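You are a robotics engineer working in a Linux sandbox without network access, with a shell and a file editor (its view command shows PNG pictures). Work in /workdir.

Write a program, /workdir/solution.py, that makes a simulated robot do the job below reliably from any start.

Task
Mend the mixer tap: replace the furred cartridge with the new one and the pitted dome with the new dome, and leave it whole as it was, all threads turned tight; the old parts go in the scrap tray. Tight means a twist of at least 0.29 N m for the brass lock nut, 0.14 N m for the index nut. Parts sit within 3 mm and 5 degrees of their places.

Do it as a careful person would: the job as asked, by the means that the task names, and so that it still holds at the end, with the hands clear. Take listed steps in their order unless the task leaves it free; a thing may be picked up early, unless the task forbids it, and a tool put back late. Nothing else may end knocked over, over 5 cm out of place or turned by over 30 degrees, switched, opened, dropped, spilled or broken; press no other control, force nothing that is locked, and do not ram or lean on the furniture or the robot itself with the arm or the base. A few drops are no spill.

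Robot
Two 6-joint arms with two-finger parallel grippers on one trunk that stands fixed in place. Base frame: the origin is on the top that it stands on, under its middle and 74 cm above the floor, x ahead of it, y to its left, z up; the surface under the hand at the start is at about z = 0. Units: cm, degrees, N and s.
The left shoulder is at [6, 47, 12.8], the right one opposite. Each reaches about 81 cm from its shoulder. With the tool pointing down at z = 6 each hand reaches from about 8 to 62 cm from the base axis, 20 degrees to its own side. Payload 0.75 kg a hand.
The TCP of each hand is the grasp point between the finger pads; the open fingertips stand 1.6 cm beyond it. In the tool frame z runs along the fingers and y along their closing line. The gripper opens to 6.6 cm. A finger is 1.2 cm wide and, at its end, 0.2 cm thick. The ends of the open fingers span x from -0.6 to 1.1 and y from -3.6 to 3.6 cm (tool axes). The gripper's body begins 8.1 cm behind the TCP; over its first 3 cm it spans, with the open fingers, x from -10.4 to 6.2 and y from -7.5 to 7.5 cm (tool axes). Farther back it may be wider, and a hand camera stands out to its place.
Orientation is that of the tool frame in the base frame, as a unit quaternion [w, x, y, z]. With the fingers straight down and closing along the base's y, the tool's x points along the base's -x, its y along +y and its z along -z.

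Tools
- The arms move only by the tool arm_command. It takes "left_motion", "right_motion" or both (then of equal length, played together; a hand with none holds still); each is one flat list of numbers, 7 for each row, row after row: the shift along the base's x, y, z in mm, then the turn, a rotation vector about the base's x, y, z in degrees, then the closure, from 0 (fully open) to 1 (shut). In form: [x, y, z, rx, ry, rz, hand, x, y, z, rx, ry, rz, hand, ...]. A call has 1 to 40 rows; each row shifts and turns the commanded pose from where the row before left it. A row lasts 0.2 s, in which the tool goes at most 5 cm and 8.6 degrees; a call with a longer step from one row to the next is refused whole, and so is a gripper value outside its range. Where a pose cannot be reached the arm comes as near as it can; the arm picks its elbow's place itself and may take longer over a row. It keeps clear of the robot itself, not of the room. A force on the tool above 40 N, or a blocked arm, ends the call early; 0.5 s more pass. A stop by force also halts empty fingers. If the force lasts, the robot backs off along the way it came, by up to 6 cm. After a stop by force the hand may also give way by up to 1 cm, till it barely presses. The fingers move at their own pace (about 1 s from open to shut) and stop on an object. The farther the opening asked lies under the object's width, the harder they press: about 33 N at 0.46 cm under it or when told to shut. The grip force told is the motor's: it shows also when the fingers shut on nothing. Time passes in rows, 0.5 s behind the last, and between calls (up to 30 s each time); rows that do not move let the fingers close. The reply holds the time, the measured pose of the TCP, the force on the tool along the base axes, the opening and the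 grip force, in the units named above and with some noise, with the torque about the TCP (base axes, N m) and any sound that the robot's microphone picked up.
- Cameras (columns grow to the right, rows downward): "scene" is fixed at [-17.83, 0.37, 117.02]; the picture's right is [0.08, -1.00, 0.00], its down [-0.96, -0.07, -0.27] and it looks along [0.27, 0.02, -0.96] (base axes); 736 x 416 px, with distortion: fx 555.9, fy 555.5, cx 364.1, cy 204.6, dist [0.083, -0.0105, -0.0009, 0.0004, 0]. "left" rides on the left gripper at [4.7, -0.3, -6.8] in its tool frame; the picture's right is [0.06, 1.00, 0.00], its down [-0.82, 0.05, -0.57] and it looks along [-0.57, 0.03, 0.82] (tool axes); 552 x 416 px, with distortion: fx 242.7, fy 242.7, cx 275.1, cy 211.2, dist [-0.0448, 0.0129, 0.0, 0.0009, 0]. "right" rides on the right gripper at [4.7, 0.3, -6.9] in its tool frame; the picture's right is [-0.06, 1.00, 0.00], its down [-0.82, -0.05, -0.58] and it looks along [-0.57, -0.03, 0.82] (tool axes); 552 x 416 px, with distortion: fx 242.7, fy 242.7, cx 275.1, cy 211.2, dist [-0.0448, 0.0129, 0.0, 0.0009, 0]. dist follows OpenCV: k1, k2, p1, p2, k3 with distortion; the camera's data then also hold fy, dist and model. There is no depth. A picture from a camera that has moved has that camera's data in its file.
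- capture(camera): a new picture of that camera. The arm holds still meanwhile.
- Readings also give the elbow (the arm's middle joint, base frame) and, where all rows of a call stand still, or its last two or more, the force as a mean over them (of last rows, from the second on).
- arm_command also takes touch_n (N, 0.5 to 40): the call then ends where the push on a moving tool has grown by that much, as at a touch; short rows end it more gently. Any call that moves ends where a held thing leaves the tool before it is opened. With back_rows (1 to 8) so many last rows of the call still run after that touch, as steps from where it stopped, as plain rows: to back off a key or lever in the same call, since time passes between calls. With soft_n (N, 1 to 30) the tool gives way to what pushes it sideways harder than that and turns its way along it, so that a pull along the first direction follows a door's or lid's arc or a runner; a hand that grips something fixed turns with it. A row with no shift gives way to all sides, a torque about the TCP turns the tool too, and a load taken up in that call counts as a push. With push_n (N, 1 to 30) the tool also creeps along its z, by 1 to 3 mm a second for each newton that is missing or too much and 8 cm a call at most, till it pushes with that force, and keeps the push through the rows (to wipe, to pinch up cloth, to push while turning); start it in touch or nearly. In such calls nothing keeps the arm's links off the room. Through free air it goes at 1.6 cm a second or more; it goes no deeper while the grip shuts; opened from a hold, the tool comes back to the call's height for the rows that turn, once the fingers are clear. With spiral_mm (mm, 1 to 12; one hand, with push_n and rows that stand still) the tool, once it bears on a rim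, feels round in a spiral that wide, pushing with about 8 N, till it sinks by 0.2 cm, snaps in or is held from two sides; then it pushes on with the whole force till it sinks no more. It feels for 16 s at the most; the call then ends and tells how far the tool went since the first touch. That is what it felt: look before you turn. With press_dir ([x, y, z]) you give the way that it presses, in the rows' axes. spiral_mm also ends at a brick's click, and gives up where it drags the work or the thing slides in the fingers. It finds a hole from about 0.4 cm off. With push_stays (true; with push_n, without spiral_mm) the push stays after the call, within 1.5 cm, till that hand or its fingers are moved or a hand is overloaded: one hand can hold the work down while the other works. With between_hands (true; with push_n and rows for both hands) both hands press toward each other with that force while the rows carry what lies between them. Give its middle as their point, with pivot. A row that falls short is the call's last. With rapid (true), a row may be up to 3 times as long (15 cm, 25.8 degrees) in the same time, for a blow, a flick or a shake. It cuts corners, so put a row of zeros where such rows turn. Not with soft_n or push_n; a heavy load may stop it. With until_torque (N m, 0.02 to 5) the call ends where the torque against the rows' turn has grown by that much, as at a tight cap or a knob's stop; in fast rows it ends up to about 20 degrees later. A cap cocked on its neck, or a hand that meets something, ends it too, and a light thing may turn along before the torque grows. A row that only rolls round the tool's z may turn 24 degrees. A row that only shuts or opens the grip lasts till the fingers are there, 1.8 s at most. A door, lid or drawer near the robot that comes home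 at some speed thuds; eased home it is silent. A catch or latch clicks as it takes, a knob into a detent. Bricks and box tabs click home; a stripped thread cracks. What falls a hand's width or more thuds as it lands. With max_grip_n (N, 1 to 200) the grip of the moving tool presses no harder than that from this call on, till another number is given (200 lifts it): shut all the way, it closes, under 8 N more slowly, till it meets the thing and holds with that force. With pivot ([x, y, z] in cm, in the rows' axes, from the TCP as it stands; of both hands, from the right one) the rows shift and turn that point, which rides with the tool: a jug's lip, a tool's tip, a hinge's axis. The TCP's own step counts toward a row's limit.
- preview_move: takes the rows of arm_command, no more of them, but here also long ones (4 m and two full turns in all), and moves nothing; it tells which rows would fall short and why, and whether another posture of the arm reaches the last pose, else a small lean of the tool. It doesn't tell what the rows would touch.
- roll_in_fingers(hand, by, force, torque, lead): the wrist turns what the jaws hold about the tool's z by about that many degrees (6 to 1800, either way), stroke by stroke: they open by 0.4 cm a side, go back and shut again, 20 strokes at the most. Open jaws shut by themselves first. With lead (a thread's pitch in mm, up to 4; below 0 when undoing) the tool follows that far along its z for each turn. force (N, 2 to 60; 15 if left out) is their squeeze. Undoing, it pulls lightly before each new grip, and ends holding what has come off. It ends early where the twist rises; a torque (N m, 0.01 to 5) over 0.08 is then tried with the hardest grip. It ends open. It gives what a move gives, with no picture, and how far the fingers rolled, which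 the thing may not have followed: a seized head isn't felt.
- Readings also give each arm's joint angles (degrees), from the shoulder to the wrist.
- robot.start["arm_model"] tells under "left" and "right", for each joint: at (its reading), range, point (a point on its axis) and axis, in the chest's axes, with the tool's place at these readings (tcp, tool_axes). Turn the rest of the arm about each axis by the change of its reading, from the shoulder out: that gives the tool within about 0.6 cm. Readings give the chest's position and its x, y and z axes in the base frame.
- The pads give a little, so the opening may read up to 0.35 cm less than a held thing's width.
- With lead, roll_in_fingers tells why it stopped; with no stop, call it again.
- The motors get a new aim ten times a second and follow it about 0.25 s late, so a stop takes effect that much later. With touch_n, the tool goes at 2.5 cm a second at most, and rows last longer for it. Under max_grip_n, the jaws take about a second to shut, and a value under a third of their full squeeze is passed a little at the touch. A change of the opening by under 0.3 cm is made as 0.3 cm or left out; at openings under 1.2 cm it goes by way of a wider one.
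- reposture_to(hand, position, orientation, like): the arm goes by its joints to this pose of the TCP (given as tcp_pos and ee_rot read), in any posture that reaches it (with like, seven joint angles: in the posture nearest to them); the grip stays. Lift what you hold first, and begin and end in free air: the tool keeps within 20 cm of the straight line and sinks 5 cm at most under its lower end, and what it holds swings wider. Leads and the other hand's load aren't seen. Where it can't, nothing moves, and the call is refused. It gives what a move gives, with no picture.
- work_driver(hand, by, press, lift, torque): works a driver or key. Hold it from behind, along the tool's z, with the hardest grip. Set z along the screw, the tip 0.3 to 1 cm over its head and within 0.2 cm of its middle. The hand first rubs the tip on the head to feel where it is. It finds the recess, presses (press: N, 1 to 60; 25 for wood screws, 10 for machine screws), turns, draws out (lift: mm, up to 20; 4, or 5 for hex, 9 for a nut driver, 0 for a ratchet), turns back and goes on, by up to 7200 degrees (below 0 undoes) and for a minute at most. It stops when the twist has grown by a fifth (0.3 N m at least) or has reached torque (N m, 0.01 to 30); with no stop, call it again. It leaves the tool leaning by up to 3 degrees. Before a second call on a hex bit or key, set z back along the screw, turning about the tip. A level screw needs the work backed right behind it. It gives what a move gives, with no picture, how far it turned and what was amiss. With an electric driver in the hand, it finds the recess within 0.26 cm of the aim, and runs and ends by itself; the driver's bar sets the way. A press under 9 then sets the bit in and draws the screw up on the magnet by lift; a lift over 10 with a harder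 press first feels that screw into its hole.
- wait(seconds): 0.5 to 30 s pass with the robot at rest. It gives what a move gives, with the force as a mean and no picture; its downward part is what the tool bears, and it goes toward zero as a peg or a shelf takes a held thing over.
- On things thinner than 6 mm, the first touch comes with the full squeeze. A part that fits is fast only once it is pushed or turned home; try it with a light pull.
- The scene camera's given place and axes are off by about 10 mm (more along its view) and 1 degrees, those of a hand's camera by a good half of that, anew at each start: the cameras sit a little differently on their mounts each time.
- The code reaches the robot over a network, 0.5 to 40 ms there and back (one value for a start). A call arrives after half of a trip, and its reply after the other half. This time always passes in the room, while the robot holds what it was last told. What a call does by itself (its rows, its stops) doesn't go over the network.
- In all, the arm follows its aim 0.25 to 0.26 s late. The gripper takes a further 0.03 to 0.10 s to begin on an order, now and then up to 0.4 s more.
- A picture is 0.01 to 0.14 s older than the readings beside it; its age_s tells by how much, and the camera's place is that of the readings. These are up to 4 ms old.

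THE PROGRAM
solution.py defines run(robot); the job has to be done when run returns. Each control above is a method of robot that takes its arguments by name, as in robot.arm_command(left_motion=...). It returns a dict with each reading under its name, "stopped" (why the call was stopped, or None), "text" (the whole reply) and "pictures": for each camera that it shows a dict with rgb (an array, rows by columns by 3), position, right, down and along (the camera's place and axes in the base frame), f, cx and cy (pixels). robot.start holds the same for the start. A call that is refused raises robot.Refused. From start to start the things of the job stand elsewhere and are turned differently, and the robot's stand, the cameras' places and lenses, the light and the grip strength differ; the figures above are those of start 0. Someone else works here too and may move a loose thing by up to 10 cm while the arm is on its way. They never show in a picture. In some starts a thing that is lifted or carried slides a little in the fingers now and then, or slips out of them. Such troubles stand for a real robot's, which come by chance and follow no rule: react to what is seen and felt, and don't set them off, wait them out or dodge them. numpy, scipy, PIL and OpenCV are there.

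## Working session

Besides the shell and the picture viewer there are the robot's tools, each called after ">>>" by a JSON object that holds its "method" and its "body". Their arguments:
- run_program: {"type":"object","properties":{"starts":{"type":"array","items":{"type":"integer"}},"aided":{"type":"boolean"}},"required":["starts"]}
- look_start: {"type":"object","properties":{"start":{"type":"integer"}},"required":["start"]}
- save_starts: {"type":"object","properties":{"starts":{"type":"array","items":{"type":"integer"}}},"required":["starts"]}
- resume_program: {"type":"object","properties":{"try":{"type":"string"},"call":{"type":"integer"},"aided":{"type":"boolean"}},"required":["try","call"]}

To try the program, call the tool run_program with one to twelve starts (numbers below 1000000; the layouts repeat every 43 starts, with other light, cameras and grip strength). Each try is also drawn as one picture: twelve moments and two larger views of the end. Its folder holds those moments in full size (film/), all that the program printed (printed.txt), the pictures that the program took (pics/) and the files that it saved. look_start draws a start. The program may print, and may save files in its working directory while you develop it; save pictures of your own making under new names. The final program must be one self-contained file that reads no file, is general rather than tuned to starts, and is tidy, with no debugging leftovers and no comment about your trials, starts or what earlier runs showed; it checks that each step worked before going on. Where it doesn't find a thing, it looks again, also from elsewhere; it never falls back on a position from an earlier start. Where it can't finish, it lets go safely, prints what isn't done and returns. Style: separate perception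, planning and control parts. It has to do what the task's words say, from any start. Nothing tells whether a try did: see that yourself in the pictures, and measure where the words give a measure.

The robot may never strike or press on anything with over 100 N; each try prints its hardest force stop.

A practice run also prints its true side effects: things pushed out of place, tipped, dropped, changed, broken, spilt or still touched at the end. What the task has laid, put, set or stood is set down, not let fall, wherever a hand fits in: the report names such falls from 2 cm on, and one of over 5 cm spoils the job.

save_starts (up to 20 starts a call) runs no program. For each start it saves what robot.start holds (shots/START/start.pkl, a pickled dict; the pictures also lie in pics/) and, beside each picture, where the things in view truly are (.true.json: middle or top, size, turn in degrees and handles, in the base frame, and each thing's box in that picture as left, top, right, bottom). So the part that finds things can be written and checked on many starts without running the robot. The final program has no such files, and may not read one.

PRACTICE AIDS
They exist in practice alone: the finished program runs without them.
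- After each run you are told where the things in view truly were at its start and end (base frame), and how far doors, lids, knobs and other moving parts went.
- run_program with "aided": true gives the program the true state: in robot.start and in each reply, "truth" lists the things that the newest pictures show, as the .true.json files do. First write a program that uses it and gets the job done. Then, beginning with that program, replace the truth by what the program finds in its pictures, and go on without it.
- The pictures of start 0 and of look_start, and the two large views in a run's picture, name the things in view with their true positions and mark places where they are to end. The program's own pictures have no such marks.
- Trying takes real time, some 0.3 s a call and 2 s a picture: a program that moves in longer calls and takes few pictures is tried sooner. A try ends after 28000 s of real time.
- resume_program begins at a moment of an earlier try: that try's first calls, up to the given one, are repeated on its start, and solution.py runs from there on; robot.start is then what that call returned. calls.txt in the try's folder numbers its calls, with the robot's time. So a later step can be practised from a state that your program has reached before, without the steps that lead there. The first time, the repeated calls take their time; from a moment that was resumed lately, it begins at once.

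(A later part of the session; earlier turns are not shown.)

```bash
cd /workdir; ls; ls dev; wc -l dev/p*.py; ls runs | tail -15; cat dev/dev.sh dev/mk.sh
```

```text
__pycache__
dev
dev_bak33
pics
runs
shots
solution.py
start0
view
G
L
M
__pycache__
base.py
cam.py
dev.sh
e34.py
e36.py
ed.py
fing.py
kin.py
lay.py
lib.py
lv.py
mk.sh
mont.py
p0_geometry.py
p1_see.py
p2_plan.py
p3_arm.py
p4_hand.py
p5_job.py
pv.py
rl.py
see.py
study.py
summ.py
t1.py
t2.py
t3.py
t4.py
t5.py
t6.py
t7.out
t7.py
view
x_dev.py
x_early.py
x_p.py
x_probe.py
x_q.py
x_run.py
  228 dev/p0_geometry.py
  499 dev/p1_see.py
  223 dev/p2_plan.py
  241 dev/p3_arm.py
  363 dev/p4_hand.py
  345 dev/p5_job.py
   18 dev/pv.py
 1917 total
035_start21
035_start22
035_start24
035_start25
035_start26
036_start24
036_start28
036_start29
036_start31
036_start32
036_start33
036_start34
036_start35
036_start37
036_start38
#!/bin/bash
cd /workdir/dev; cat p0_geometry.py p1_see.py p2_plan.py p3_arm.py p4_hand.py p5_job.py x_dev.py > ../solution.py; [ -n "$1" ] && echo "$1" >> ../solution.py; python3 -m py_compile ../solution.py; python3 -m pyflakes ../solution.py 2>/dev/null | head
#!/bin/bash
cd /workdir/dev; cat "$@" > ../solution.py; python3 -m py_compile ../solution.py
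```

```bash
cd /workdir/dev; cat p0_geometry.py p1_see.py
```

```text
"""Mend the mixer tap: new cartridge, new dome, threads tight, old parts in the scrap tray.

Lengths are in cm and angles in degrees. The file has four parts: geometry, perception,
planning and control; the job itself is at the end.
"""
import itertools
from collections import namedtuple

import cv2
import numpy as np
from scipy.optimize import least_squares
from scipy.spatial import cKDTree
from scipy.spatial.transform import Rotation

# ======================================================================================
# Geometry
# ======================================================================================

UP = np.array([0.0, 0.0, 1.0])
FINGERS_DOWN = np.diag([-1.0, 1.0, -1.0])
MAX_OPENING = 6.6


def turn(rotvec):
    """Rotation matrix of a rotation vector in degrees."""
    return cv2.Rodrigues(np.radians(np.asarray(rotvec, float)))[0]


def rotvec_of(matrix):
    return Rotation.from_matrix(matrix).as_rotvec(degrees=True)


def unit(vector):
    return vector / np.linalg.norm(vector, axis=-1, keepdims=True)


def wrap(angle):
    return (angle + 180.0) % 360.0 - 180.0


def heading(vector):
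    return float(np.degrees(np.arctan2(vector[1], vector[0])))


def level(angle):
    """Level unit vector with this heading."""
    return np.array([np.cos(np.radians(angle)), np.sin(np.radians(angle)), 0.0])


def at_height(point, z):
    return np.array([point[0], point[1], z], float)


def nearest_rotation(matrix):
    u, _, vt = np.linalg.svd(matrix)
    return u @ vt


class Pose(namedtuple("Pose", "p R")):
    """A frame: its origin and its axes (columns)."""

    def __matmul__(self, other):
        return Pose(self.p + self.R @ other.p, self.R @ other.R)

    def inverse(self):
        return Pose(-self.R.T @ self.p, self.R.T)

    def to_world(self, points):
        return np.asarray(points, float) @ self.R.T + self.p

    def to_local(self, points):
        return (np.asarray(points, float) - self.p) @ self.R

    def shifted(self, shift):
        return Pose(self.p + shift, self.R)


def hand_pose(point, yaw, pitch=0.0):
    """Fingers down, the camera looking toward `yaw`; `pitch` swings the fingers that way."""
    return Pose(np.array(point, float), turn(UP * yaw) @ turn([0, -pitch, 0]) @ FINGERS_DOWN)


def yaw_of(pose):
    return heading(pose.R[:, 1]) - 90.0


class Chain:
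    """Kinematics of one arm, from the robot's own description; both arms count their angles alike."""

    JOINTS = [0, 1, 3, 4, 5, 6]
    STRAIGHT_ELBOW = 14.0

    def __init__(self, start, side):
        self.side = side
        model = start["arm_model"][side]
        chest = np.array(start["chest position"], float)
        mirror = np.sign(model["axis"][0][2])
        self.signs = np.array([mirror, 1, 1, mirror, 1, mirror])
        self.zero = np.array(model["at"])[self.JOINTS] * self.signs
        self.limits = np.sort(np.array(model["range"])[self.JOINTS] * self.signs[:, None])
        self.points = np.array(model["point"])[self.JOINTS] + chest
        self.axes = unit(np.array(model["axis"])[self.JOINTS]) * self.signs[:, None]
        across = unit(np.cross(self.axes[5], model["tool_axes"][0]))
        tcp = self.points[5] + self.axes[5] * (self.axes[5] @ (model["tcp"] + chest - self.points[5]))
        self.tool = Pose(tcp, np.c_[np.cross(across, self.axes[5]), across, self.axes[5]])
        self.shoulder = self.points[1]

    def links(self, q):
        """The tool's pose, and a point on and the direction of each joint's axis."""
        frame, points, axes = Pose(np.zeros(3), np.eye(3)), [], []
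        for point, axis, angle in zip(self.points, self.axes, q - self.zero):
            points.append(frame.to_world(point))
            axes.append(frame.R @ axis)
            rotation = turn(axis * angle)
            frame = frame @ Pose(point - rotation @ point, rotation)
        return frame @ self.tool, np.array(points), np.array(axes)

    def forward(self, q):
        return self.links(q)[0]

    def inverse(self, goal, seed):
        """Joint angles near `seed` that put the tool at `goal`, or None."""
        q, lever = np.array(seed, float), 20.0
        for _ in range(40):
            pose, points, axes = self.links(q)
            error = np.r_[goal.p - pose.p, np.radians(rotvec_of(goal.R @ pose.R.T)) * lever]
            if np.linalg.norm(error) < 1e-3:
                return q
            jacobian = np.r_[np.cross(axes, pose.p - points).T, axes.T * lever]
            step = np.degrees(np.linalg.solve(jacobian.T @ jacobian + 0.05 * np.eye(6), jacobian.T @ error))
            q += step * min(1.0, 20.0 / np.abs(step).max())
        return None

    def joints_in(self, reply):
        """The joint readings of a reply, refined by its finer reading of the tool's place."""
        q = np.array(reply[self.side + "_joint angles"])[self.JOINTS] * self.signs
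        pose, points, axes = self.links(q)
        jacobian = np.radians(np.cross(axes, pose.p - points).T)
        gap = np.array(reply[self.side + "_tcp_pos"]) - pose.p
        return q + jacobian.T @ np.linalg.solve(jacobian @ jacobian.T + 0.02 * np.eye(3), gap)


class Lens:
    def __init__(self, picture):
        self.matrix = np.array([[picture["f"], 0, picture["cx"]],
                                [0, picture.get("fy", picture["f"]), picture["cy"]], [0, 0, 1.0]])
        self.dist = np.array(picture.get("dist", np.zeros(5)), float)
        self.f = float(picture["f"])

    def project(self, points):
        """Pixels of points given in the camera's frame."""
        depth = np.maximum(points[..., 2], 0.3)
        x, y = points[..., 0] / depth, points[..., 1] / depth
        k1, k2, p1, p2, k3 = self.dist
        r2 = np.minimum(x * x + y * y, 3.0)
        gain = 1 + r2 * (k1 + r2 * (k2 + r2 * k3))
        u = x * gain + 2 * p1 * x * y + p2 * (r2 + 2 * x * x)
        v = y * gain + p1 * (r2 + 2 * y * y) + 2 * p2 * x * y
        return np.stack([u * self.matrix[0, 0] + self.matrix[0, 2], v * self.matrix[1, 1] + self.matrix[1, 2]], -1)

    def rays(self, pixels):
        flat = cv2.undistortPoints(np.array(pixels, float).reshape(-1, 1, 2), self.matrix, self.dist).reshape(-1, 2)
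        return np.c_[flat, np.ones(len(flat))]


def given_pose(picture):
    axes = np.array([picture["right"], picture["down"], picture["along"]], float).T
    return Pose(np.array(picture["position"], float), nearest_rotation(axes))


class ArmModel:
    """An arm with the errors of its joint readings and of its camera's mount put right."""

    def __init__(self, start, side):
        self.chain = Chain(start, side)
        picture = start["pictures"][side]
        self.lens = Lens(picture)
        self.given_mount = self.chain.forward(self.chain.joints_in(start)).inverse() @ given_pose(picture)
        self.errors = np.zeros(12)

    @property
    def offsets(self):
        return self.errors[:6]

    def mount(self, errors=None):
        errors = self.errors if errors is None else errors
        return Pose(self.given_mount.p + errors[6:9], self.given_mount.R @ turn(errors[9:12]))

    def tool(self, q, errors=None):
        return self.chain.forward(q + (self.errors if errors is None else errors)[:6])

    def camera(self, q, errors=None):
        return self.tool(q, errors) @ self.mount(errors)

    def allows(self, q):
        low, high = self.chain.limits.T
        return q[2] >= Chain.STRAIGHT_ELBOW and bool(np.all((q > low + 2) & (q < high - 1.5)))

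    def joints_for(self, goal):
        """The joint readings at which the tool is at `goal`, or None."""
        swing = heading(goal.p - self.chain.shoulder)
        q = self.chain.inverse(goal, [swing, 15, 75, 0, 85, wrap(swing - yaw_of(goal))])
        if q is None:
            return None
        q = wrap(q - self.offsets)
        return q if self.allows(q) else None

    def reaching(self, pose):
        """`pose` with the fingers swung outward as far as it takes to reach it, or None."""
        axis = level(heading(pose.p - self.chain.shoulder) - 90)
        leaning = (Pose(pose.p, turn(axis * lean) @ pose.R) for lean in range(0, 51, 5))
        return next((option for option in leaning if self.joints_for(option) is not None), None)

    def line(self, q, goal, step):
        """Joint readings along the straight way from `q` to `goal`, or None."""
        end = self.joints_for(goal)
        if end is None:
            return None
        first, last = (self.tool(np.r_[joints[:5], 0.0]) for joints in (q, end))
        swing = rotvec_of(last.R @ first.R.T)
        count = int(max(np.linalg.norm(last.p - first.p) / step, (np.linalg.norm(swing) + abs(end[5] - q[5])) / 7.5)) + 1
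        path, seed = [], np.r_[q[:5], 0.0] + self.offsets
        for share in np.arange(1, count + 1) / count:
            seed = self.chain.inverse(Pose(first.p + (last.p - first.p) * share, turn(swing * share) @ first.R), seed)
            if seed is None:
                return None
            path.append(np.r_[(seed - self.offsets)[:5], q[5] + (end[5] - q[5]) * share])
        return path


# ======================================================================================
# Perception
# ======================================================================================


def ramp(values, low, high):
    return np.clip((values - low) / (high - low), 0.0, 1.0)


def sample(image, pixels):
    """The image at these pixels, interpolated; 0 outside it. An image of bytes reads from 0 to 1."""
    flat = np.asarray(pixels, np.float32).reshape(-1, 2)
    width = 1024
    padded = np.resize(flat, (-(-max(len(flat), 1) // width) * width, 2)).reshape(-1, width, 2)
    values = cv2.remap(image, padded, None, cv2.INTER_LINEAR, borderMode=cv2.BORDER_CONSTANT, borderValue=0)
    values = values.reshape(-1, *image.shape[2:])[:len(flat)].reshape(*np.shape(pixels)[:-1], *image.shape[2:])
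    return values / np.float32(255) if image.dtype == np.uint8 else values


def square_grid(reach, step):
    side = np.arange(-int(reach / step), int(reach / step) + 1) * step
    return np.stack(np.meshgrid(side, side), -1)


class View:
    """A picture with its camera: colours relative to the wooden top, and the run of its edges."""

    def __init__(self, rgb, lens, camera, covered=(), joints=None):
        self.lens, self.camera, self.joints = lens, camera, joints
        self.rgb = cv2.GaussianBlur(np.ascontiguousarray(rgb, np.uint8), (0, 0), 0.7)
        mask = np.full(rgb.shape[:2], 255, np.uint8)
        for polygon in covered:
            cv2.fillPoly(mask, [np.round(polygon).astype(np.int32)], 0)
        self.open = cv2.erode(mask, np.ones((7, 7), np.uint8), borderValue=0)
        tone = np.log(self.rgb + np.float32(8))
        self.paints = self._paints(tone)
        dx, dy = (cv2.Sobel(tone, cv2.CV_32F, *order, scale=1 / 8) for order in ((1, 0), (0, 1)))
        run = np.stack([(dx * dx - dy * dy).mean(2), (2 * dx * dy).mean(2), (dx * dx + dy * dy).mean(2)], -1)
        run = cv2.GaussianBlur(run, (0, 0), 0.7)
        self.grain = run[..., :2] / (run[..., 2:] + 0.05 ** 2) * (self.open[..., None] > 0)

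    def _paints(self, tone):
        blue, green = tone[..., 2] - tone[..., 0], tone[..., 1] - tone[..., 0]
        wood = (blue > -1.1) & (blue < -0.45) & (np.abs(green - 0.38 * blue) < 0.1) & (self.open > 0)
        wood_blue, wood_green = (np.median(blue[wood]), np.median(green[wood])) if wood.sum() > 500 else (-0.73, -0.28)
        self.blueness = cool = blue - wood_blue
        tint = green - wood_green - 0.42 * cool
        paints = {
            "wood": ramp(np.abs(cool), 0.33, 0.23) * ramp(np.abs(tint), 0.10, 0.05),
            "grey": ramp(cool, 0.18, 0.33) * ramp(cool, 1.05, 0.85) * ramp(np.abs(tint), 0.16, 0.10),
            "blue": ramp(cool, 0.8, 1.05) * ramp(tint, -0.25, -0.12),
            "red": ramp(tint, -0.12, -0.25),
            "green": ramp(tint, 0.04, 0.11) * ramp(cool, 0.12, 0.3) * ramp(cool, 1.1, 0.9),
            "brass": ramp(tint, 0.05, 0.12) * ramp(cool, 0.2, 0.0),
        }
        light = tone.mean(2)
        paints["white"] = paints["grey"] * ramp(light - np.median(light[wood] if wood.any() else light), -0.2, 0.0)
        return {name: (paint * self.open).astype(np.uint8) for name, paint in paints.items()}

    def pixels(self, points):
        local = self.camera.to_local(points)
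        return np.where(local[..., 2:] > 1.0, self.lens.project(local), -1e4)

    def on_level(self, pixels, z):
        """Where the rays through these pixels meet the level z."""
        rays = self.lens.rays(pixels) @ self.camera.R.T
        return self.camera.p + rays * ((z - self.camera.p[2]) / np.minimum(rays[:, 2], -1e-3))[:, None]

    def shows(self, paint, points):
        return sample(self.paints[paint], self.pixels(points))

    def sees(self, points):
        return sample(self.open, self.pixels(points))

    def edges_near(self, pixels, normals, reach):
        """The strongest edge across each normal: its place, and whether there is one."""
        steps = np.arange(-reach - 0.75, reach + 0.76, 0.25)
        colours = sample(self.rgb, pixels[:, None] + normals[:, None] * steps[:, None])
        contrast = np.linalg.norm(colours[:, 6:] - colours[:, :-6], axis=2)
        contrast = cv2.GaussianBlur(contrast, (5, 1), 0)
        best = contrast.argmax(1)
        found = (best > 0) & (best < contrast.shape[1] - 1) & (contrast.max(1) > 0.035) & (sample(self.open, pixels) > 0.9)
        return pixels + normals * steps[3:-3][best][:, None], found


class Shape:
    """A turned part standing on z = 0. A row of its profile, from the foot to the top's middle,
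    is (radius, height, whether a rim shows there, the paint up to the next row). `bars` are
    further straight edges."""

    SPACING = 0.2

    def __init__(self, profile, bars=()):
        corners = np.array([row[:2] for row in profile], float)
        self.radii, self.heights = corners.T
        self.radius, self.height = self.radii.max(), self.heights.max()
        self.face = self.heights[self.radii > 0.5 * self.radius].max()
        self.bars = np.array(bars, float)
        steps = np.diff(corners, axis=0)
        normals = np.vstack([[0, -1], unit(steps[:, ::-1] * [1, -1]), [0, 1]])
        self.rings = [(self._ring(r, z, self.SPACING), rim, normals[k:k + 2]) for k, (r, z, rim, _) in enumerate(profile) if r > 0]
        self.walls = np.array([(*point, -step[0] / step[1]) for corner, step in zip(corners, steps) if step[1] > 0.3
                               for point in self._along(corner, step, self.SPACING)])
        patches = {}
        for corner, step, (_, _, _, paint) in zip(corners, steps, profile):
            for r, z in self._along(corner, step, 0.3 * self.radius) if paint else ():
                patches.setdefault(paint, []).append(self._ring(r, z, 0.3 * self.radius))
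        self.patches = {paint: np.vstack(rings) for paint, rings in patches.items()}

    @staticmethod
    def _along(first, step, spacing):
        count = int(np.linalg.norm(step) / spacing) + 1
< truncated lines 343-459 >
...x(edge_match(view, *drawn(view, shape, pose)[1:]), 0.0) * ramp(min(colours), 0.1, 0.55))


def align(view, shape, pose, reach, depth):
    """Shift the part across the line of sight, and by up to `depth` along it, to the best match."""
    _, pixels, normals = drawn(view, shape, pose)
    middle = view.camera.to_local(pose.to_world(UP * shape.face))
    centre, distance = view.lens.project(middle), np.linalg.norm(middle)
    reach *= view.lens.f / max(middle[2], 3.0)
    shifts = square_grid(reach + 1.5, max(1.2, reach / 12)).reshape(-1, 2)
    steps = min(int(depth / distance / 0.035), 10)
    best = (-1.0, 1.0, np.zeros(2))
    for scale in 1 + 0.035 * np.arange(-steps, steps + 1):
        scores = edge_match(view, centre + (pixels - centre) / scale + shifts[:, None], normals)
        if scores.max() > best[0]:
            best = (scores.max(), scale, shifts[scores.argmax()])
    moved = unit(view.lens.rays(centre + best[2])[0]) * distance * best[1]
    return pose.shifted(view.camera.R @ (moved - middle))


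def spin(views, shape, pose, reach=180.0):
    """Turn the part about its own axis to where its bars match best."""
    poses = [Pose(pose.p, pose.R @ turn(UP * angle)) for angle in np.arange(-reach, reach, 1.5)]
    points = np.vstack([np.linspace(first, last, 20) for first, last in shape.bars])
    runs = np.repeat(shape.bars[:, 1] - shape.bars[:, 0], 20, axis=0)
    inside = np.linspace(*shape.bars.mean(0), 20)

    def match(view, turned):
        pixels = view.pixels(turned.to_world(points))
        along = view.pixels(turned.to_world(points + 1e-3 * runs)) - pixels
        normals = along[:, ::-1] * [1, -1] / (np.linalg.norm(along, axis=1, keepdims=True) + 1e-9)
        return edge_match(view, pixels, normals) + paint_share(view, "grey", turned.to_world(inside))

    return max(poses, key=lambda turned: sum(match(view, turned) for view in views))


def refine(views, shape, pose, prior, spread):
    """Fit the outline to the edges. `spread`: how far the place and the turn may lie from `prior`."""
    spread = np.maximum(np.asarray(spread, float), 1e-3)
    middle = UP * shape.face

    def moved(x):
        rotation = turn(x[3:]) @ pose.R
        return Pose(pose.to_world(middle) + x[:3] - rotation @ middle, rotation)

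    def misfit(x):
        now = moved(x)
        gaps = np.concatenate([((view.pixels(now.to_world(points)) - edges) * normals).sum(1)
                               for view, points, edges, normals in pairs])
        stray = np.r_[now.to_world(middle) - prior.to_world(middle), rotvec_of(now.R @ prior.R.T)] / spread
        return np.r_[np.sign(gaps) * np.sqrt(np.log1p((gaps / 0.7) ** 2)) * 0.7, stray]

    x = np.zeros(6)
    for reach in (3.0, 2.0, 1.5):
        pairs = []
        for view in views:
            points, pixels, normals = drawn(view, shape, moved(x))
            edges, found = view.edges_near(pixels, normals, reach)
            pairs.append((view, points[found], edges[found], normals[found]))
        x = least_squares(misfit, x, x_scale=np.minimum(spread, [0.3, 0.3, 0.3, 3, 3, 3]), max_nfev=12).x
    return moved(x)


def colour_seeds(view, shape, near, reach, count):
    """Places around `near`, on its level, where the part's colours stand out from their surroundings."""
    grid = square_grid(reach, 0.25 * shape.radius)
    places = np.dstack([grid, np.zeros(grid.shape[:2])]) + near.p
    shown = view.sees(places + near.R[:, 2] * shape.face) > 0
    turned = Pose(np.zeros(3), near.R)
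    around = turned.to_world([level(a) * 1.6 * shape.radius + UP * shape.face for a in range(0, 360, 30)])
    contrast = np.zeros(grid.shape[:2], np.float32)
    for paint, points in shape.patches.items():
        points = turned.to_world(points[::len(points) // 40 + 1])
        scores = [paint_share(view, paint, some + points) - 0.6 * paint_share(view, paint, some + around)
                  for some in np.array_split(places[shown][:, None], shown.sum() // 2000 + 1)]
        contrast[shown] += np.concatenate(scores) / len(shape.patches)
    peaks = np.argwhere((contrast >= cv2.dilate(contrast, np.ones((5, 5), np.uint8))) & (contrast > 0.15))
    peaks = sorted(map(tuple, peaks), key=lambda peak: -contrast[peak])[:count]
    return [Pose(places[peak], near.R) for peak in peaks]


def find(view, shape, near, reach, depth=0.3, count=6):
    """Sightings of a part within `reach` of the pose `near` and `depth` of its level, the best first."""
    sightings = []
    for seed in colour_seeds(view, shape, near, reach, count):
        pose = align(view, shape, seed, 0.3 * shape.radius, depth)
        if len(shape.bars):
            pose = spin([view], shape, pose)
        spread = [3, 3, depth / 2, 0, 0, 10 if len(shape.bars) else 0]
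        pose = refine([view], shape, pose, Pose(seed.p, pose.R), spread)
        sightings.append(Sighting(pose, judge(view, shape, pose)))
    return sorted(sightings, key=lambda sighting: -sighting.score)


def find_held(view, shape, expected):
    """A sighting of the held part, in a level frame at the fingers whose y runs along their closing line.

    The part may have slid across that line or tipped about it."""
    slides = np.array([(x, 0, z) for x in np.arange(-1.2, 1.21, 0.1) for z in np.arange(-1.8, 1.0, 0.14)])
    swivel = 10 if len(shape.bars) else 0
    options = []
    for tilt in (0, 4, -4, 9, -9, 15, -15):
        pose = Pose(np.zeros(3), turn([0, tilt, 0])) @ Pose(expected.p * [1, 0, 1], expected.R)
        for _ in range(2 if swivel else 1):
            points, _, normals = drawn(view, shape, pose)
            matches = edge_match(view, view.pixels(pose.to_world(points) + slides[:, None]), normals)
            pose = pose.shifted(slides[matches.argmax()])
            if swivel:
                pose = spin([view], shape, pose, 15.0)
        pose = refine([view], shape, pose, pose, [1, 0.1, 1, 0.5, 1.5, swivel])
        options.append((Sighting(pose, judge(view, shape, pose)), abs(tilt)))
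    return max(options, key=lambda option: option[0].score - 0.006 * option[1])[0]


def find_on_tap(view, shape, seat, rise):
    """The best sighting of a part on the tap's axis, at most `rise` above its seat."""
    poses = [seat.shifted(UP * z) for z in np.arange(0.0, rise + 0.01, 0.3)]
    if len(shape.bars):
        poses = [spin([view], shape, pose, 9.0) for pose in poses]
    poses = sorted(poses, key=lambda pose: -judge(view, shape, pose))[:4]
    fits = [refine([view], shape, pose, pose, [0.08, 0.08, 0.3, 0, 0, 5 if len(shape.bars) else 0]) for pose in poses]
    return max((Sighting(pose, judge(view, shape, pose)) for pose in fits), key=lambda sighting: sighting.score)


def spot_is_bare(view, shape, pose):
    grid = square_grid(shape.radius + 1.5, 0.4).reshape(-1, 2)
    disc = np.c_[grid, np.zeros(len(grid))][np.linalg.norm(grid, axis=1) < shape.radius + 1.5]
    return paint_share(view, "wood", pose.to_world(disc)) > 0.93


def find_tray(views, near, reach):
    """The red tray's pose, or None unless the pictures show all of its rim."""
    step = 0.25
    grid = square_grid(reach, step)
    places = np.dstack([grid, np.zeros(grid.shape[:2])]) + at_height(near, TRAY_RIM)
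    red, wood = (np.max([view.shows(paint, places) for view in views], 0) > 0.5 for paint in ("red", "wood"))
    unseen = np.max([view.sees(places) for view in views], 0) < 0.5
    count, labels, stats, _ = cv2.connectedComponentsWithStats(cv2.dilate((red & ~wood).astype(np.uint8), None))
    if count < 2:
        return None
    tray = (labels == 1 + stats[1:, cv2.CC_STAT_AREA].argmax()) & red & ~wood
    centre, sides, angle = cv2.minAreaRect(places[tray][:, :2].astype(np.float32))
    cut_off = cv2.dilate(tray.astype(np.uint8), None)[unseen].sum() * step > 12
    if cut_off or min(sides) < 2 * TRAY_HALF - 0.5 or max(sides) > 2 * TRAY_HALF + 4:
        return None
    return standing((*centre, 0), angle + (90 if sides[1] > sides[0] else 0))


def finger_shadows(lens, mount, opening):
    """The two parts of a hand camera's picture that the fingers cover."""
    shadows = []
    for side in (1, -1):
        corners = np.array([[-2.7, 0.6, -5.4], [-0.1, 0, 1.6], [0.9, 0, 1.6], [0.9, 0.2, 1.55], [1.85, 2.3, -3.2]])
        pixels = lens.project(mount.to_local((corners + [0, opening / 2, 0]) * [1, side, 1]))
        heel = pixels[1] + unit(pixels[0] - pixels[1]) * 900
        shadows.append(np.vstack([heel, pixels[1:], pixels[-1] + [[side * 25, -22], [side * 900, -60], [side * 900, 900]]]))
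    return shadows


class Calibration:
    """Finds an arm's errors, and the tap's place, from pictures of the fingers and of the tap."""

    FINGER_EDGES = [([0.886, 0.198, 1.54], [1.83, 2.285, -3.2], np.linspace(0.03, 0.7, 14), 1),
                    ([0.856, 0.007, 1.596], [-0.074, -0.007, 1.565], np.linspace(0.25, 0.75, 5), -1),
                    ([-0.097, -0.006, 1.608], [-2.647, 0.709, -5.373], np.linspace(0.02, 0.9, 16), -1)]
    SCREWS = np.array([[x, y, BOARD_HEIGHT] for x in (3.4, -3.4) for y in (6.6, -6.6)])
    SPREAD = np.array([1.5, 1, 1, 3, 2, 3, 0.6, 0.5, 0.6, 0.4, 0.4, 0.4])

    def __init__(self, model):
        self.model = model
        self.finger_marks, self.marks = None, []
        self.tap, self.tap_guess, self.tap_spread = np.zeros(3), np.zeros(3), np.ones(3)

    def expect_tap(self, pose, spread, yaw_spread):
        self.tap = np.r_[pose.p[:2], heading(pose.R[:, 0])]
        self.tap_guess, self.tap_spread = self.tap.copy(), np.array([spread, spread, yaw_spread])

    def tap_pose(self, tap=None):
        x, y, yaw = self.tap if tap is None else tap
        return standing((x, y, 0), yaw)

    def _finger_outline(self, mount, opening):
        """Pixels along the fingers' edges, and the outward normals there."""
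        points, runs = [], []
        for side, (first, last, shares, outward) in itertools.product((1, -1), self.FINGER_EDGES):
            run = np.subtract(last, first)
            points.append((first + run * shares[:, None] + [0, opening / 2, 0]) * [1, side, 1])
            runs.append(np.tile(run * [1, side, 1] * side * outward * 1e-3, (len(shares), 1)))
        points, runs = np.vstack(points), np.vstack(runs)
        pixels = self.model.lens.project(mount.to_local(points))
        along = unit(self.model.lens.project(mount.to_local(points + runs)) - pixels)
        return pixels, along[:, ::-1] * [1, -1]

    def fit_fingers(self, rgb, opening):
        """Place the camera on the hand by the fingers' edges; returns the share of them that fits."""
        grey = cv2.GaussianBlur(rgb.astype(np.float32).mean(2), (0, 0), 0.7)
        tone, mount = np.log(grey + 15), self.model.given_mount

        def contrast(shift):
            pixels, normals = self._finger_outline(mount.shifted(shift), opening)
            return np.clip(sample(tone, pixels + 4 * normals) - sample(tone, pixels - 4 * normals), -0.2, 0.7).mean()

        shifts = itertools.product(np.linspace(-1.8, 1.8, 19), np.linspace(-1.4, 1.4, 15), np.linspace(-2, 2, 11))
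        self.model.errors[6:] = np.r_[max(shifts, key=contrast), 0, 0, 0]
        for reach in (9, 4, 2):
            pixels, normals = self._finger_outline(self.model.mount(), opening)
            across = pixels[:, None] + normals[:, None] * np.arange(-reach, reach + 0.01, 0.1)[:, None]
            rise = sample(grey, across + normals[:, None]) - sample(grey, across - normals[:, None])
            best = rise.argmax(1)
            inside = np.all((pixels > 12) & (pixels < np.array(grey.shape[::-1]) - 12), axis=1)
            found = (best > 0) & (best < rise.shape[1] - 1) & (rise.max(1) > 15) & inside
            self.finger_marks = (opening, across[np.arange(len(best)), best], normals, found)
            self.solve()
        return float(np.sum(np.abs(self._finger_misfit(self.model.errors)) < 1.0) / inside.sum())

    def _finger_misfit(self, errors):
        opening, edges, normals, found = self.finger_marks
        return ((self._finger_outline(self.model.mount(errors), opening)[0] - edges) * normals).sum(1)[found]

    def _mark_misfit(self, errors, tap):
        gaps = [self.model.lens.project(self.model.camera(joints, errors).to_local(self.tap_pose(tap).to_world(points))) - pixels
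                for joints, points, pixels in self.marks]
        return np.vstack([np.zeros((0, 2)), *gaps])

    def solve(self):
        def misfit(x):
            return np.r_[x[:12] / self.SPREAD, (x[12:] - self.tap_guess) / self.tap_spread,
                         self._finger_misfit(x[:12]), 2 * self._mark_misfit(x[:12], x[12:]).ravel()]

        x = least_squares(misfit, np.r_[self.model.errors, self.tap], loss="soft_l1", f_scale=1.5, max_nfev=25).x
        self.model.errors, self.tap = x[:12], x[12:]

    def _screws_in(self, view, reach):
        """The board's screws that show near their expected places: points of the tap, and pixels."""
        blobs = cv2.GaussianBlur(view.blueness, (0, 0), 1.4) - cv2.GaussianBlur(view.blueness, (0, 0), 4)
        around = 8 * np.array([level(a)[:2] for a in range(0, 360, 30)])
        marks = []
        for point, pixel in zip(self.SCREWS, view.pixels(self.tap_pose().to_world(self.SCREWS))):
            window = np.round(pixel) + square_grid(reach, 1.0).reshape(-1, 2)
            peak = window[sample(blobs, window).argmax()]
            top, sides = sample(blobs, peak[None])[0], sample(blobs, peak + np.array([[[-1, 0], [1, 0]], [[0, -1], [0, 1]]]))
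            if top > max(0.08, sides.max()) and sample(view.paints["wood"], peak + around).min() > 0.4:
                marks.append((point, peak + (sides[:, 0] - sides[:, 1]) / (2 * (sides.sum(1) - 2 * top))))
        return marks

    def fit_tap(self, views, shape, height, reach, screws):
        """Fit to the tap's topmost part, whose foot is at `height`, and to the screws within so many pixels."""
        self.marks = []
        for view in views:
            view.camera = self.model.camera(view.joints)
            marks = self._screws_in(view, screws) if screws else []
            for seen in find(view, shape, self.tap_pose().shifted(UP * height), reach, depth=0.6 * reach, count=2)[:1]:
                if seen.score > 0.25:
                    marks.append((UP * (height + shape.face), view.pixels(seen.pose.to_world(UP * shape.face))))
            if marks:
                self.marks.append((view.joints, *map(np.array, zip(*marks))))
        self.solve()
        for view in views:
            view.camera = self.model.camera(view.joints)

    def quality(self):
        """How many marks fit to within a pixel."""
        return int(np.sum(np.linalg.norm(self._mark_misfit(self.model.errors, self.tap), axis=1) < 1.0))

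    def swing(self, angle):
        """Turn the whole calibrated frame about the shoulder, which pictures of the tap leave open."""
        pivot = at_height(self.model.chain.shoulder, 0)
        self.model.errors[0] += angle
        self.tap = np.r_[(turn(UP * angle) @ (self.tap_pose().p - pivot) + pivot)[:2], self.tap[2] + angle]
```

```bash
cd /workdir/dev; sed -n 112,236p p1_see.py
```

```text
    @staticmethod
    def _along(first, step, spacing):
        count = int(np.linalg.norm(step) / spacing) + 1
        return first + step * (np.arange(count)[:, None] + 0.5) / count

    @staticmethod
    def _ring(radius, z, spacing):
        count = max(8, int(2 * np.pi * radius / spacing))
        angles = 2 * np.pi * (np.arange(count) + 0.5) / count
        return np.c_[radius * np.cos(angles), radius * np.sin(angles), np.full(count, z)]

    def in_sight(self, points, eye):
        """Which of these points of the part it doesn't hide itself."""
        way = points[:, None] + unit(eye - points)[:, None] * np.geomspace(0.1, 8, 14)[:, None]
        outer = np.interp(way[..., 2], self.heights + np.arange(len(self.heights)) * 1e-6, self.radii, 0, 0)
        return ~(np.linalg.norm(way[..., :2], axis=2) < outer - 0.03).any(1)

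    def outline(self, eye):
        """Points of the edges that show from `eye`, and the edges' directions there."""
        points, runs = [], []
        for ring, rim, normals in self.rings:
            sight = eye - ring
            facing = np.c_[(sight[:, :2] * unit(ring[:, :2])).sum(1), sight[:, 2]] @ normals.T > 0
            points.append(ring[rim | (facing[:, 0] != facing[:, 1])])
            runs.append(np.cross(UP, points[-1]))
        r, z, slope = self.walls.T
        cosine = (r + slope * (z - eye[2])) / max(np.linalg.norm(eye[:2]), 1e-3)
        grazed = np.abs(cosine) < 1
        for side in (1, -1):
            angle = np.arctan2(eye[1], eye[0]) + side * np.arccos(cosine[grazed])
            outward = np.c_[np.cos(angle), np.sin(angle)]
            points.append(np.c_[outward * r[grazed, None], z[grazed]])
            runs.append(np.cross(np.c_[outward, slope[grazed]], points[-1] - eye))
        for first, last in self.bars:
            points.append(self._along(first, last - first, self.SPACING))
            runs.append(np.tile(last - first, (len(points[-1]), 1)))
        points, runs = np.vstack(points), unit(np.vstack(runs))
        shown = self.in_sight(points, eye)
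        return points[shown], runs[shown]


def shoulder(radius, height, rounding, paint, steps=3):
    """Profile rows of a rounded edge, from the wall to just short of the top face."""
    return [(radius - rounding * (1 - np.cos(a)), height - rounding * (1 - np.sin(a)), False, paint)
            for a in np.arange(steps) * np.pi / 2 / steps]


def dome_shape(wall, top):
    return Shape([(2.78, 0, True, wall), *shoulder(2.78, 4.4, 1.2, top, 5), (1.58, 4.4, False, top), (1.3, 4.4, True, None)])


def cartridge_shape(head, stem):
    return Shape([(1.75, 0, True, None), (1.75, 2.85, bool(head), head), (1.75, 5.05, False, head), (1.6, 5.2, False, head),
                  (1.2, 5.2, False, head), (1.2, 6.3, False, head), (1.1, 6.4, False, head), (0.46, 6.4, True, stem),
                  (0.46, 8.3, False, stem), (0.22, 8.45, False, stem), (0.22, 10.0, False, None)])


class Part:
    """A part of the tap: how high its foot sits on the tap, and where and how wide it is gripped."""

    def __init__(self, name, shape, seat, grip, width):
        self.name, self.shape, self.seat, self.grip, self.width = name, shape, seat, grip, width


INDEX_NUT = Part("index nut", Shape([
    (1.2, 0, True, None), *shoulder(1.2, 1.6, 0.3, None, 2), (0.9, 1.6, True, "red"), (0.65, 1.6, True, None),
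    (0.48, 1.6, True, "blue"), (0, 1.6, False, None)]), seat=19.7, grip=2.0, width=2.3)
LEVER = Part("lever", Shape([
    (2.18, 0, True, None), *shoulder(2.18, 2.4, 0.4, None, 2), (1.85, 2.4, True, "grey"), (0.3, 2.4, True, None)],
    bars=[[(2.5, y, 2.1), (9, y, 3.3)] for y in (1, -1)]), seat=17.3, grip=2.0, width=4.34)
LOCK_NUT = Part("lock nut", Shape([(2.36, 0, True, None), (2.36, 3.3, True, "brass"), (1.35, 3.3, True, None)]),
                seat=13.0, grip=2.7, width=4.7)
OLD_DOME = Part("pitted dome", dome_shape("green", "green"), seat=12.9, grip=3.0, width=5.35)
NEW_DOME = Part("new dome", dome_shape(None, "grey"), seat=12.9, grip=3.0, width=5.35)
OLD_CARTRIDGE = Part("furred cartridge", cartridge_shape(None, "brass"), seat=10.6, grip=5.5, width=3.37)
NEW_CARTRIDGE = Part("new cartridge", cartridge_shape("blue", None), seat=10.6, grip=5.5, width=3.37)
TAP_BODY = Shape([(2.7, 0, False, None), (2.7, 12.9, True, None), (2.0, 12.9, False, "brass"), (2.0, 13.9, True, "brass"),
                  (1.8, 13.9, True, None)])
MAST_FOOT = Shape([(5.1, 0, True, "grey"), (5.1, 4.2, True, "grey"), (4.5, 4.2, False, None), (3.6, 4.2, False, None),
                   (3.6, 7.0, False, None)])
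MAST_PLACE = np.array([-0.2, 0.0, 0.0])
BOARD_HEIGHT, BOARD_HALF, SPOUT_HEADING = 4.3, np.array([4.5, 7.8]), 120.0
TRAY_FLOOR, TRAY_RIM, TRAY_HALF = 0.4, 2.5, 6.2

Sighting = namedtuple("Sighting", "pose score")


def standing(point, yaw=0.0):
    return Pose(np.array(point, float), turn(UP * yaw))


def drawn(view, shape, pose):
    """The part's outline at `pose`: points in its own frame, their pixels and the normals there."""
    points, runs = shape.outline(pose.to_local(view.camera.p))
    pixels = view.pixels(pose.to_world(points))
    along = view.pixels(pose.to_world(points + 0.01 * runs)) - pixels
    along /= np.linalg.norm(along, axis=1, keepdims=True) + 1e-9
    return points, pixels, np.c_[along[:, 1], -along[:, 0]]


def edge_match(view, pixels, normals):
    """How well the picture's edges run along an outline; leading axes of `pixels` are hypotheses."""
    doubled = np.c_[normals[:, 0] ** 2 - normals[:, 1] ** 2, 2 * normals[:, 0] * normals[:, 1]]
    seen = np.maximum(sample(view.open, pixels).sum(-1), 0.6 * len(normals) + 1)
    return (sample(view.grain, pixels) * doubled).sum((-1, -2)) / seen


def paint_share(view, paint, points):
    """How much of these points shows the paint; leading axes of `points` are hypotheses."""
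    pixels = view.pixels(points)
    seen = np.maximum(sample(view.open, pixels).sum(-1), 0.6 * points.shape[-2] + 1e-3)
    return sample(view.paints[paint], pixels).sum(-1) / seen


def judge(view, shape, pose):
    """From 0 to 1: how well both the outline and the colours of the part show at `pose`."""
    eye = pose.to_local(view.camera.p)
    colours = [paint_share(view, paint, pose.to_world(points[shape.in_sight(points, eye)]))
               for paint, points in shape.patches.items()]
    return float(max(edge_match(view, *drawn(view, shape, pose)[1:]), 0.0) * ramp(min(colours), 0.1, 0.55))


def align(view, shape, pose, reach, depth):
    """Shift the part across the line of sight, and by up to `depth` along it, to the best match."""
    _, pixels, normals = drawn(view, shape, pose)
```

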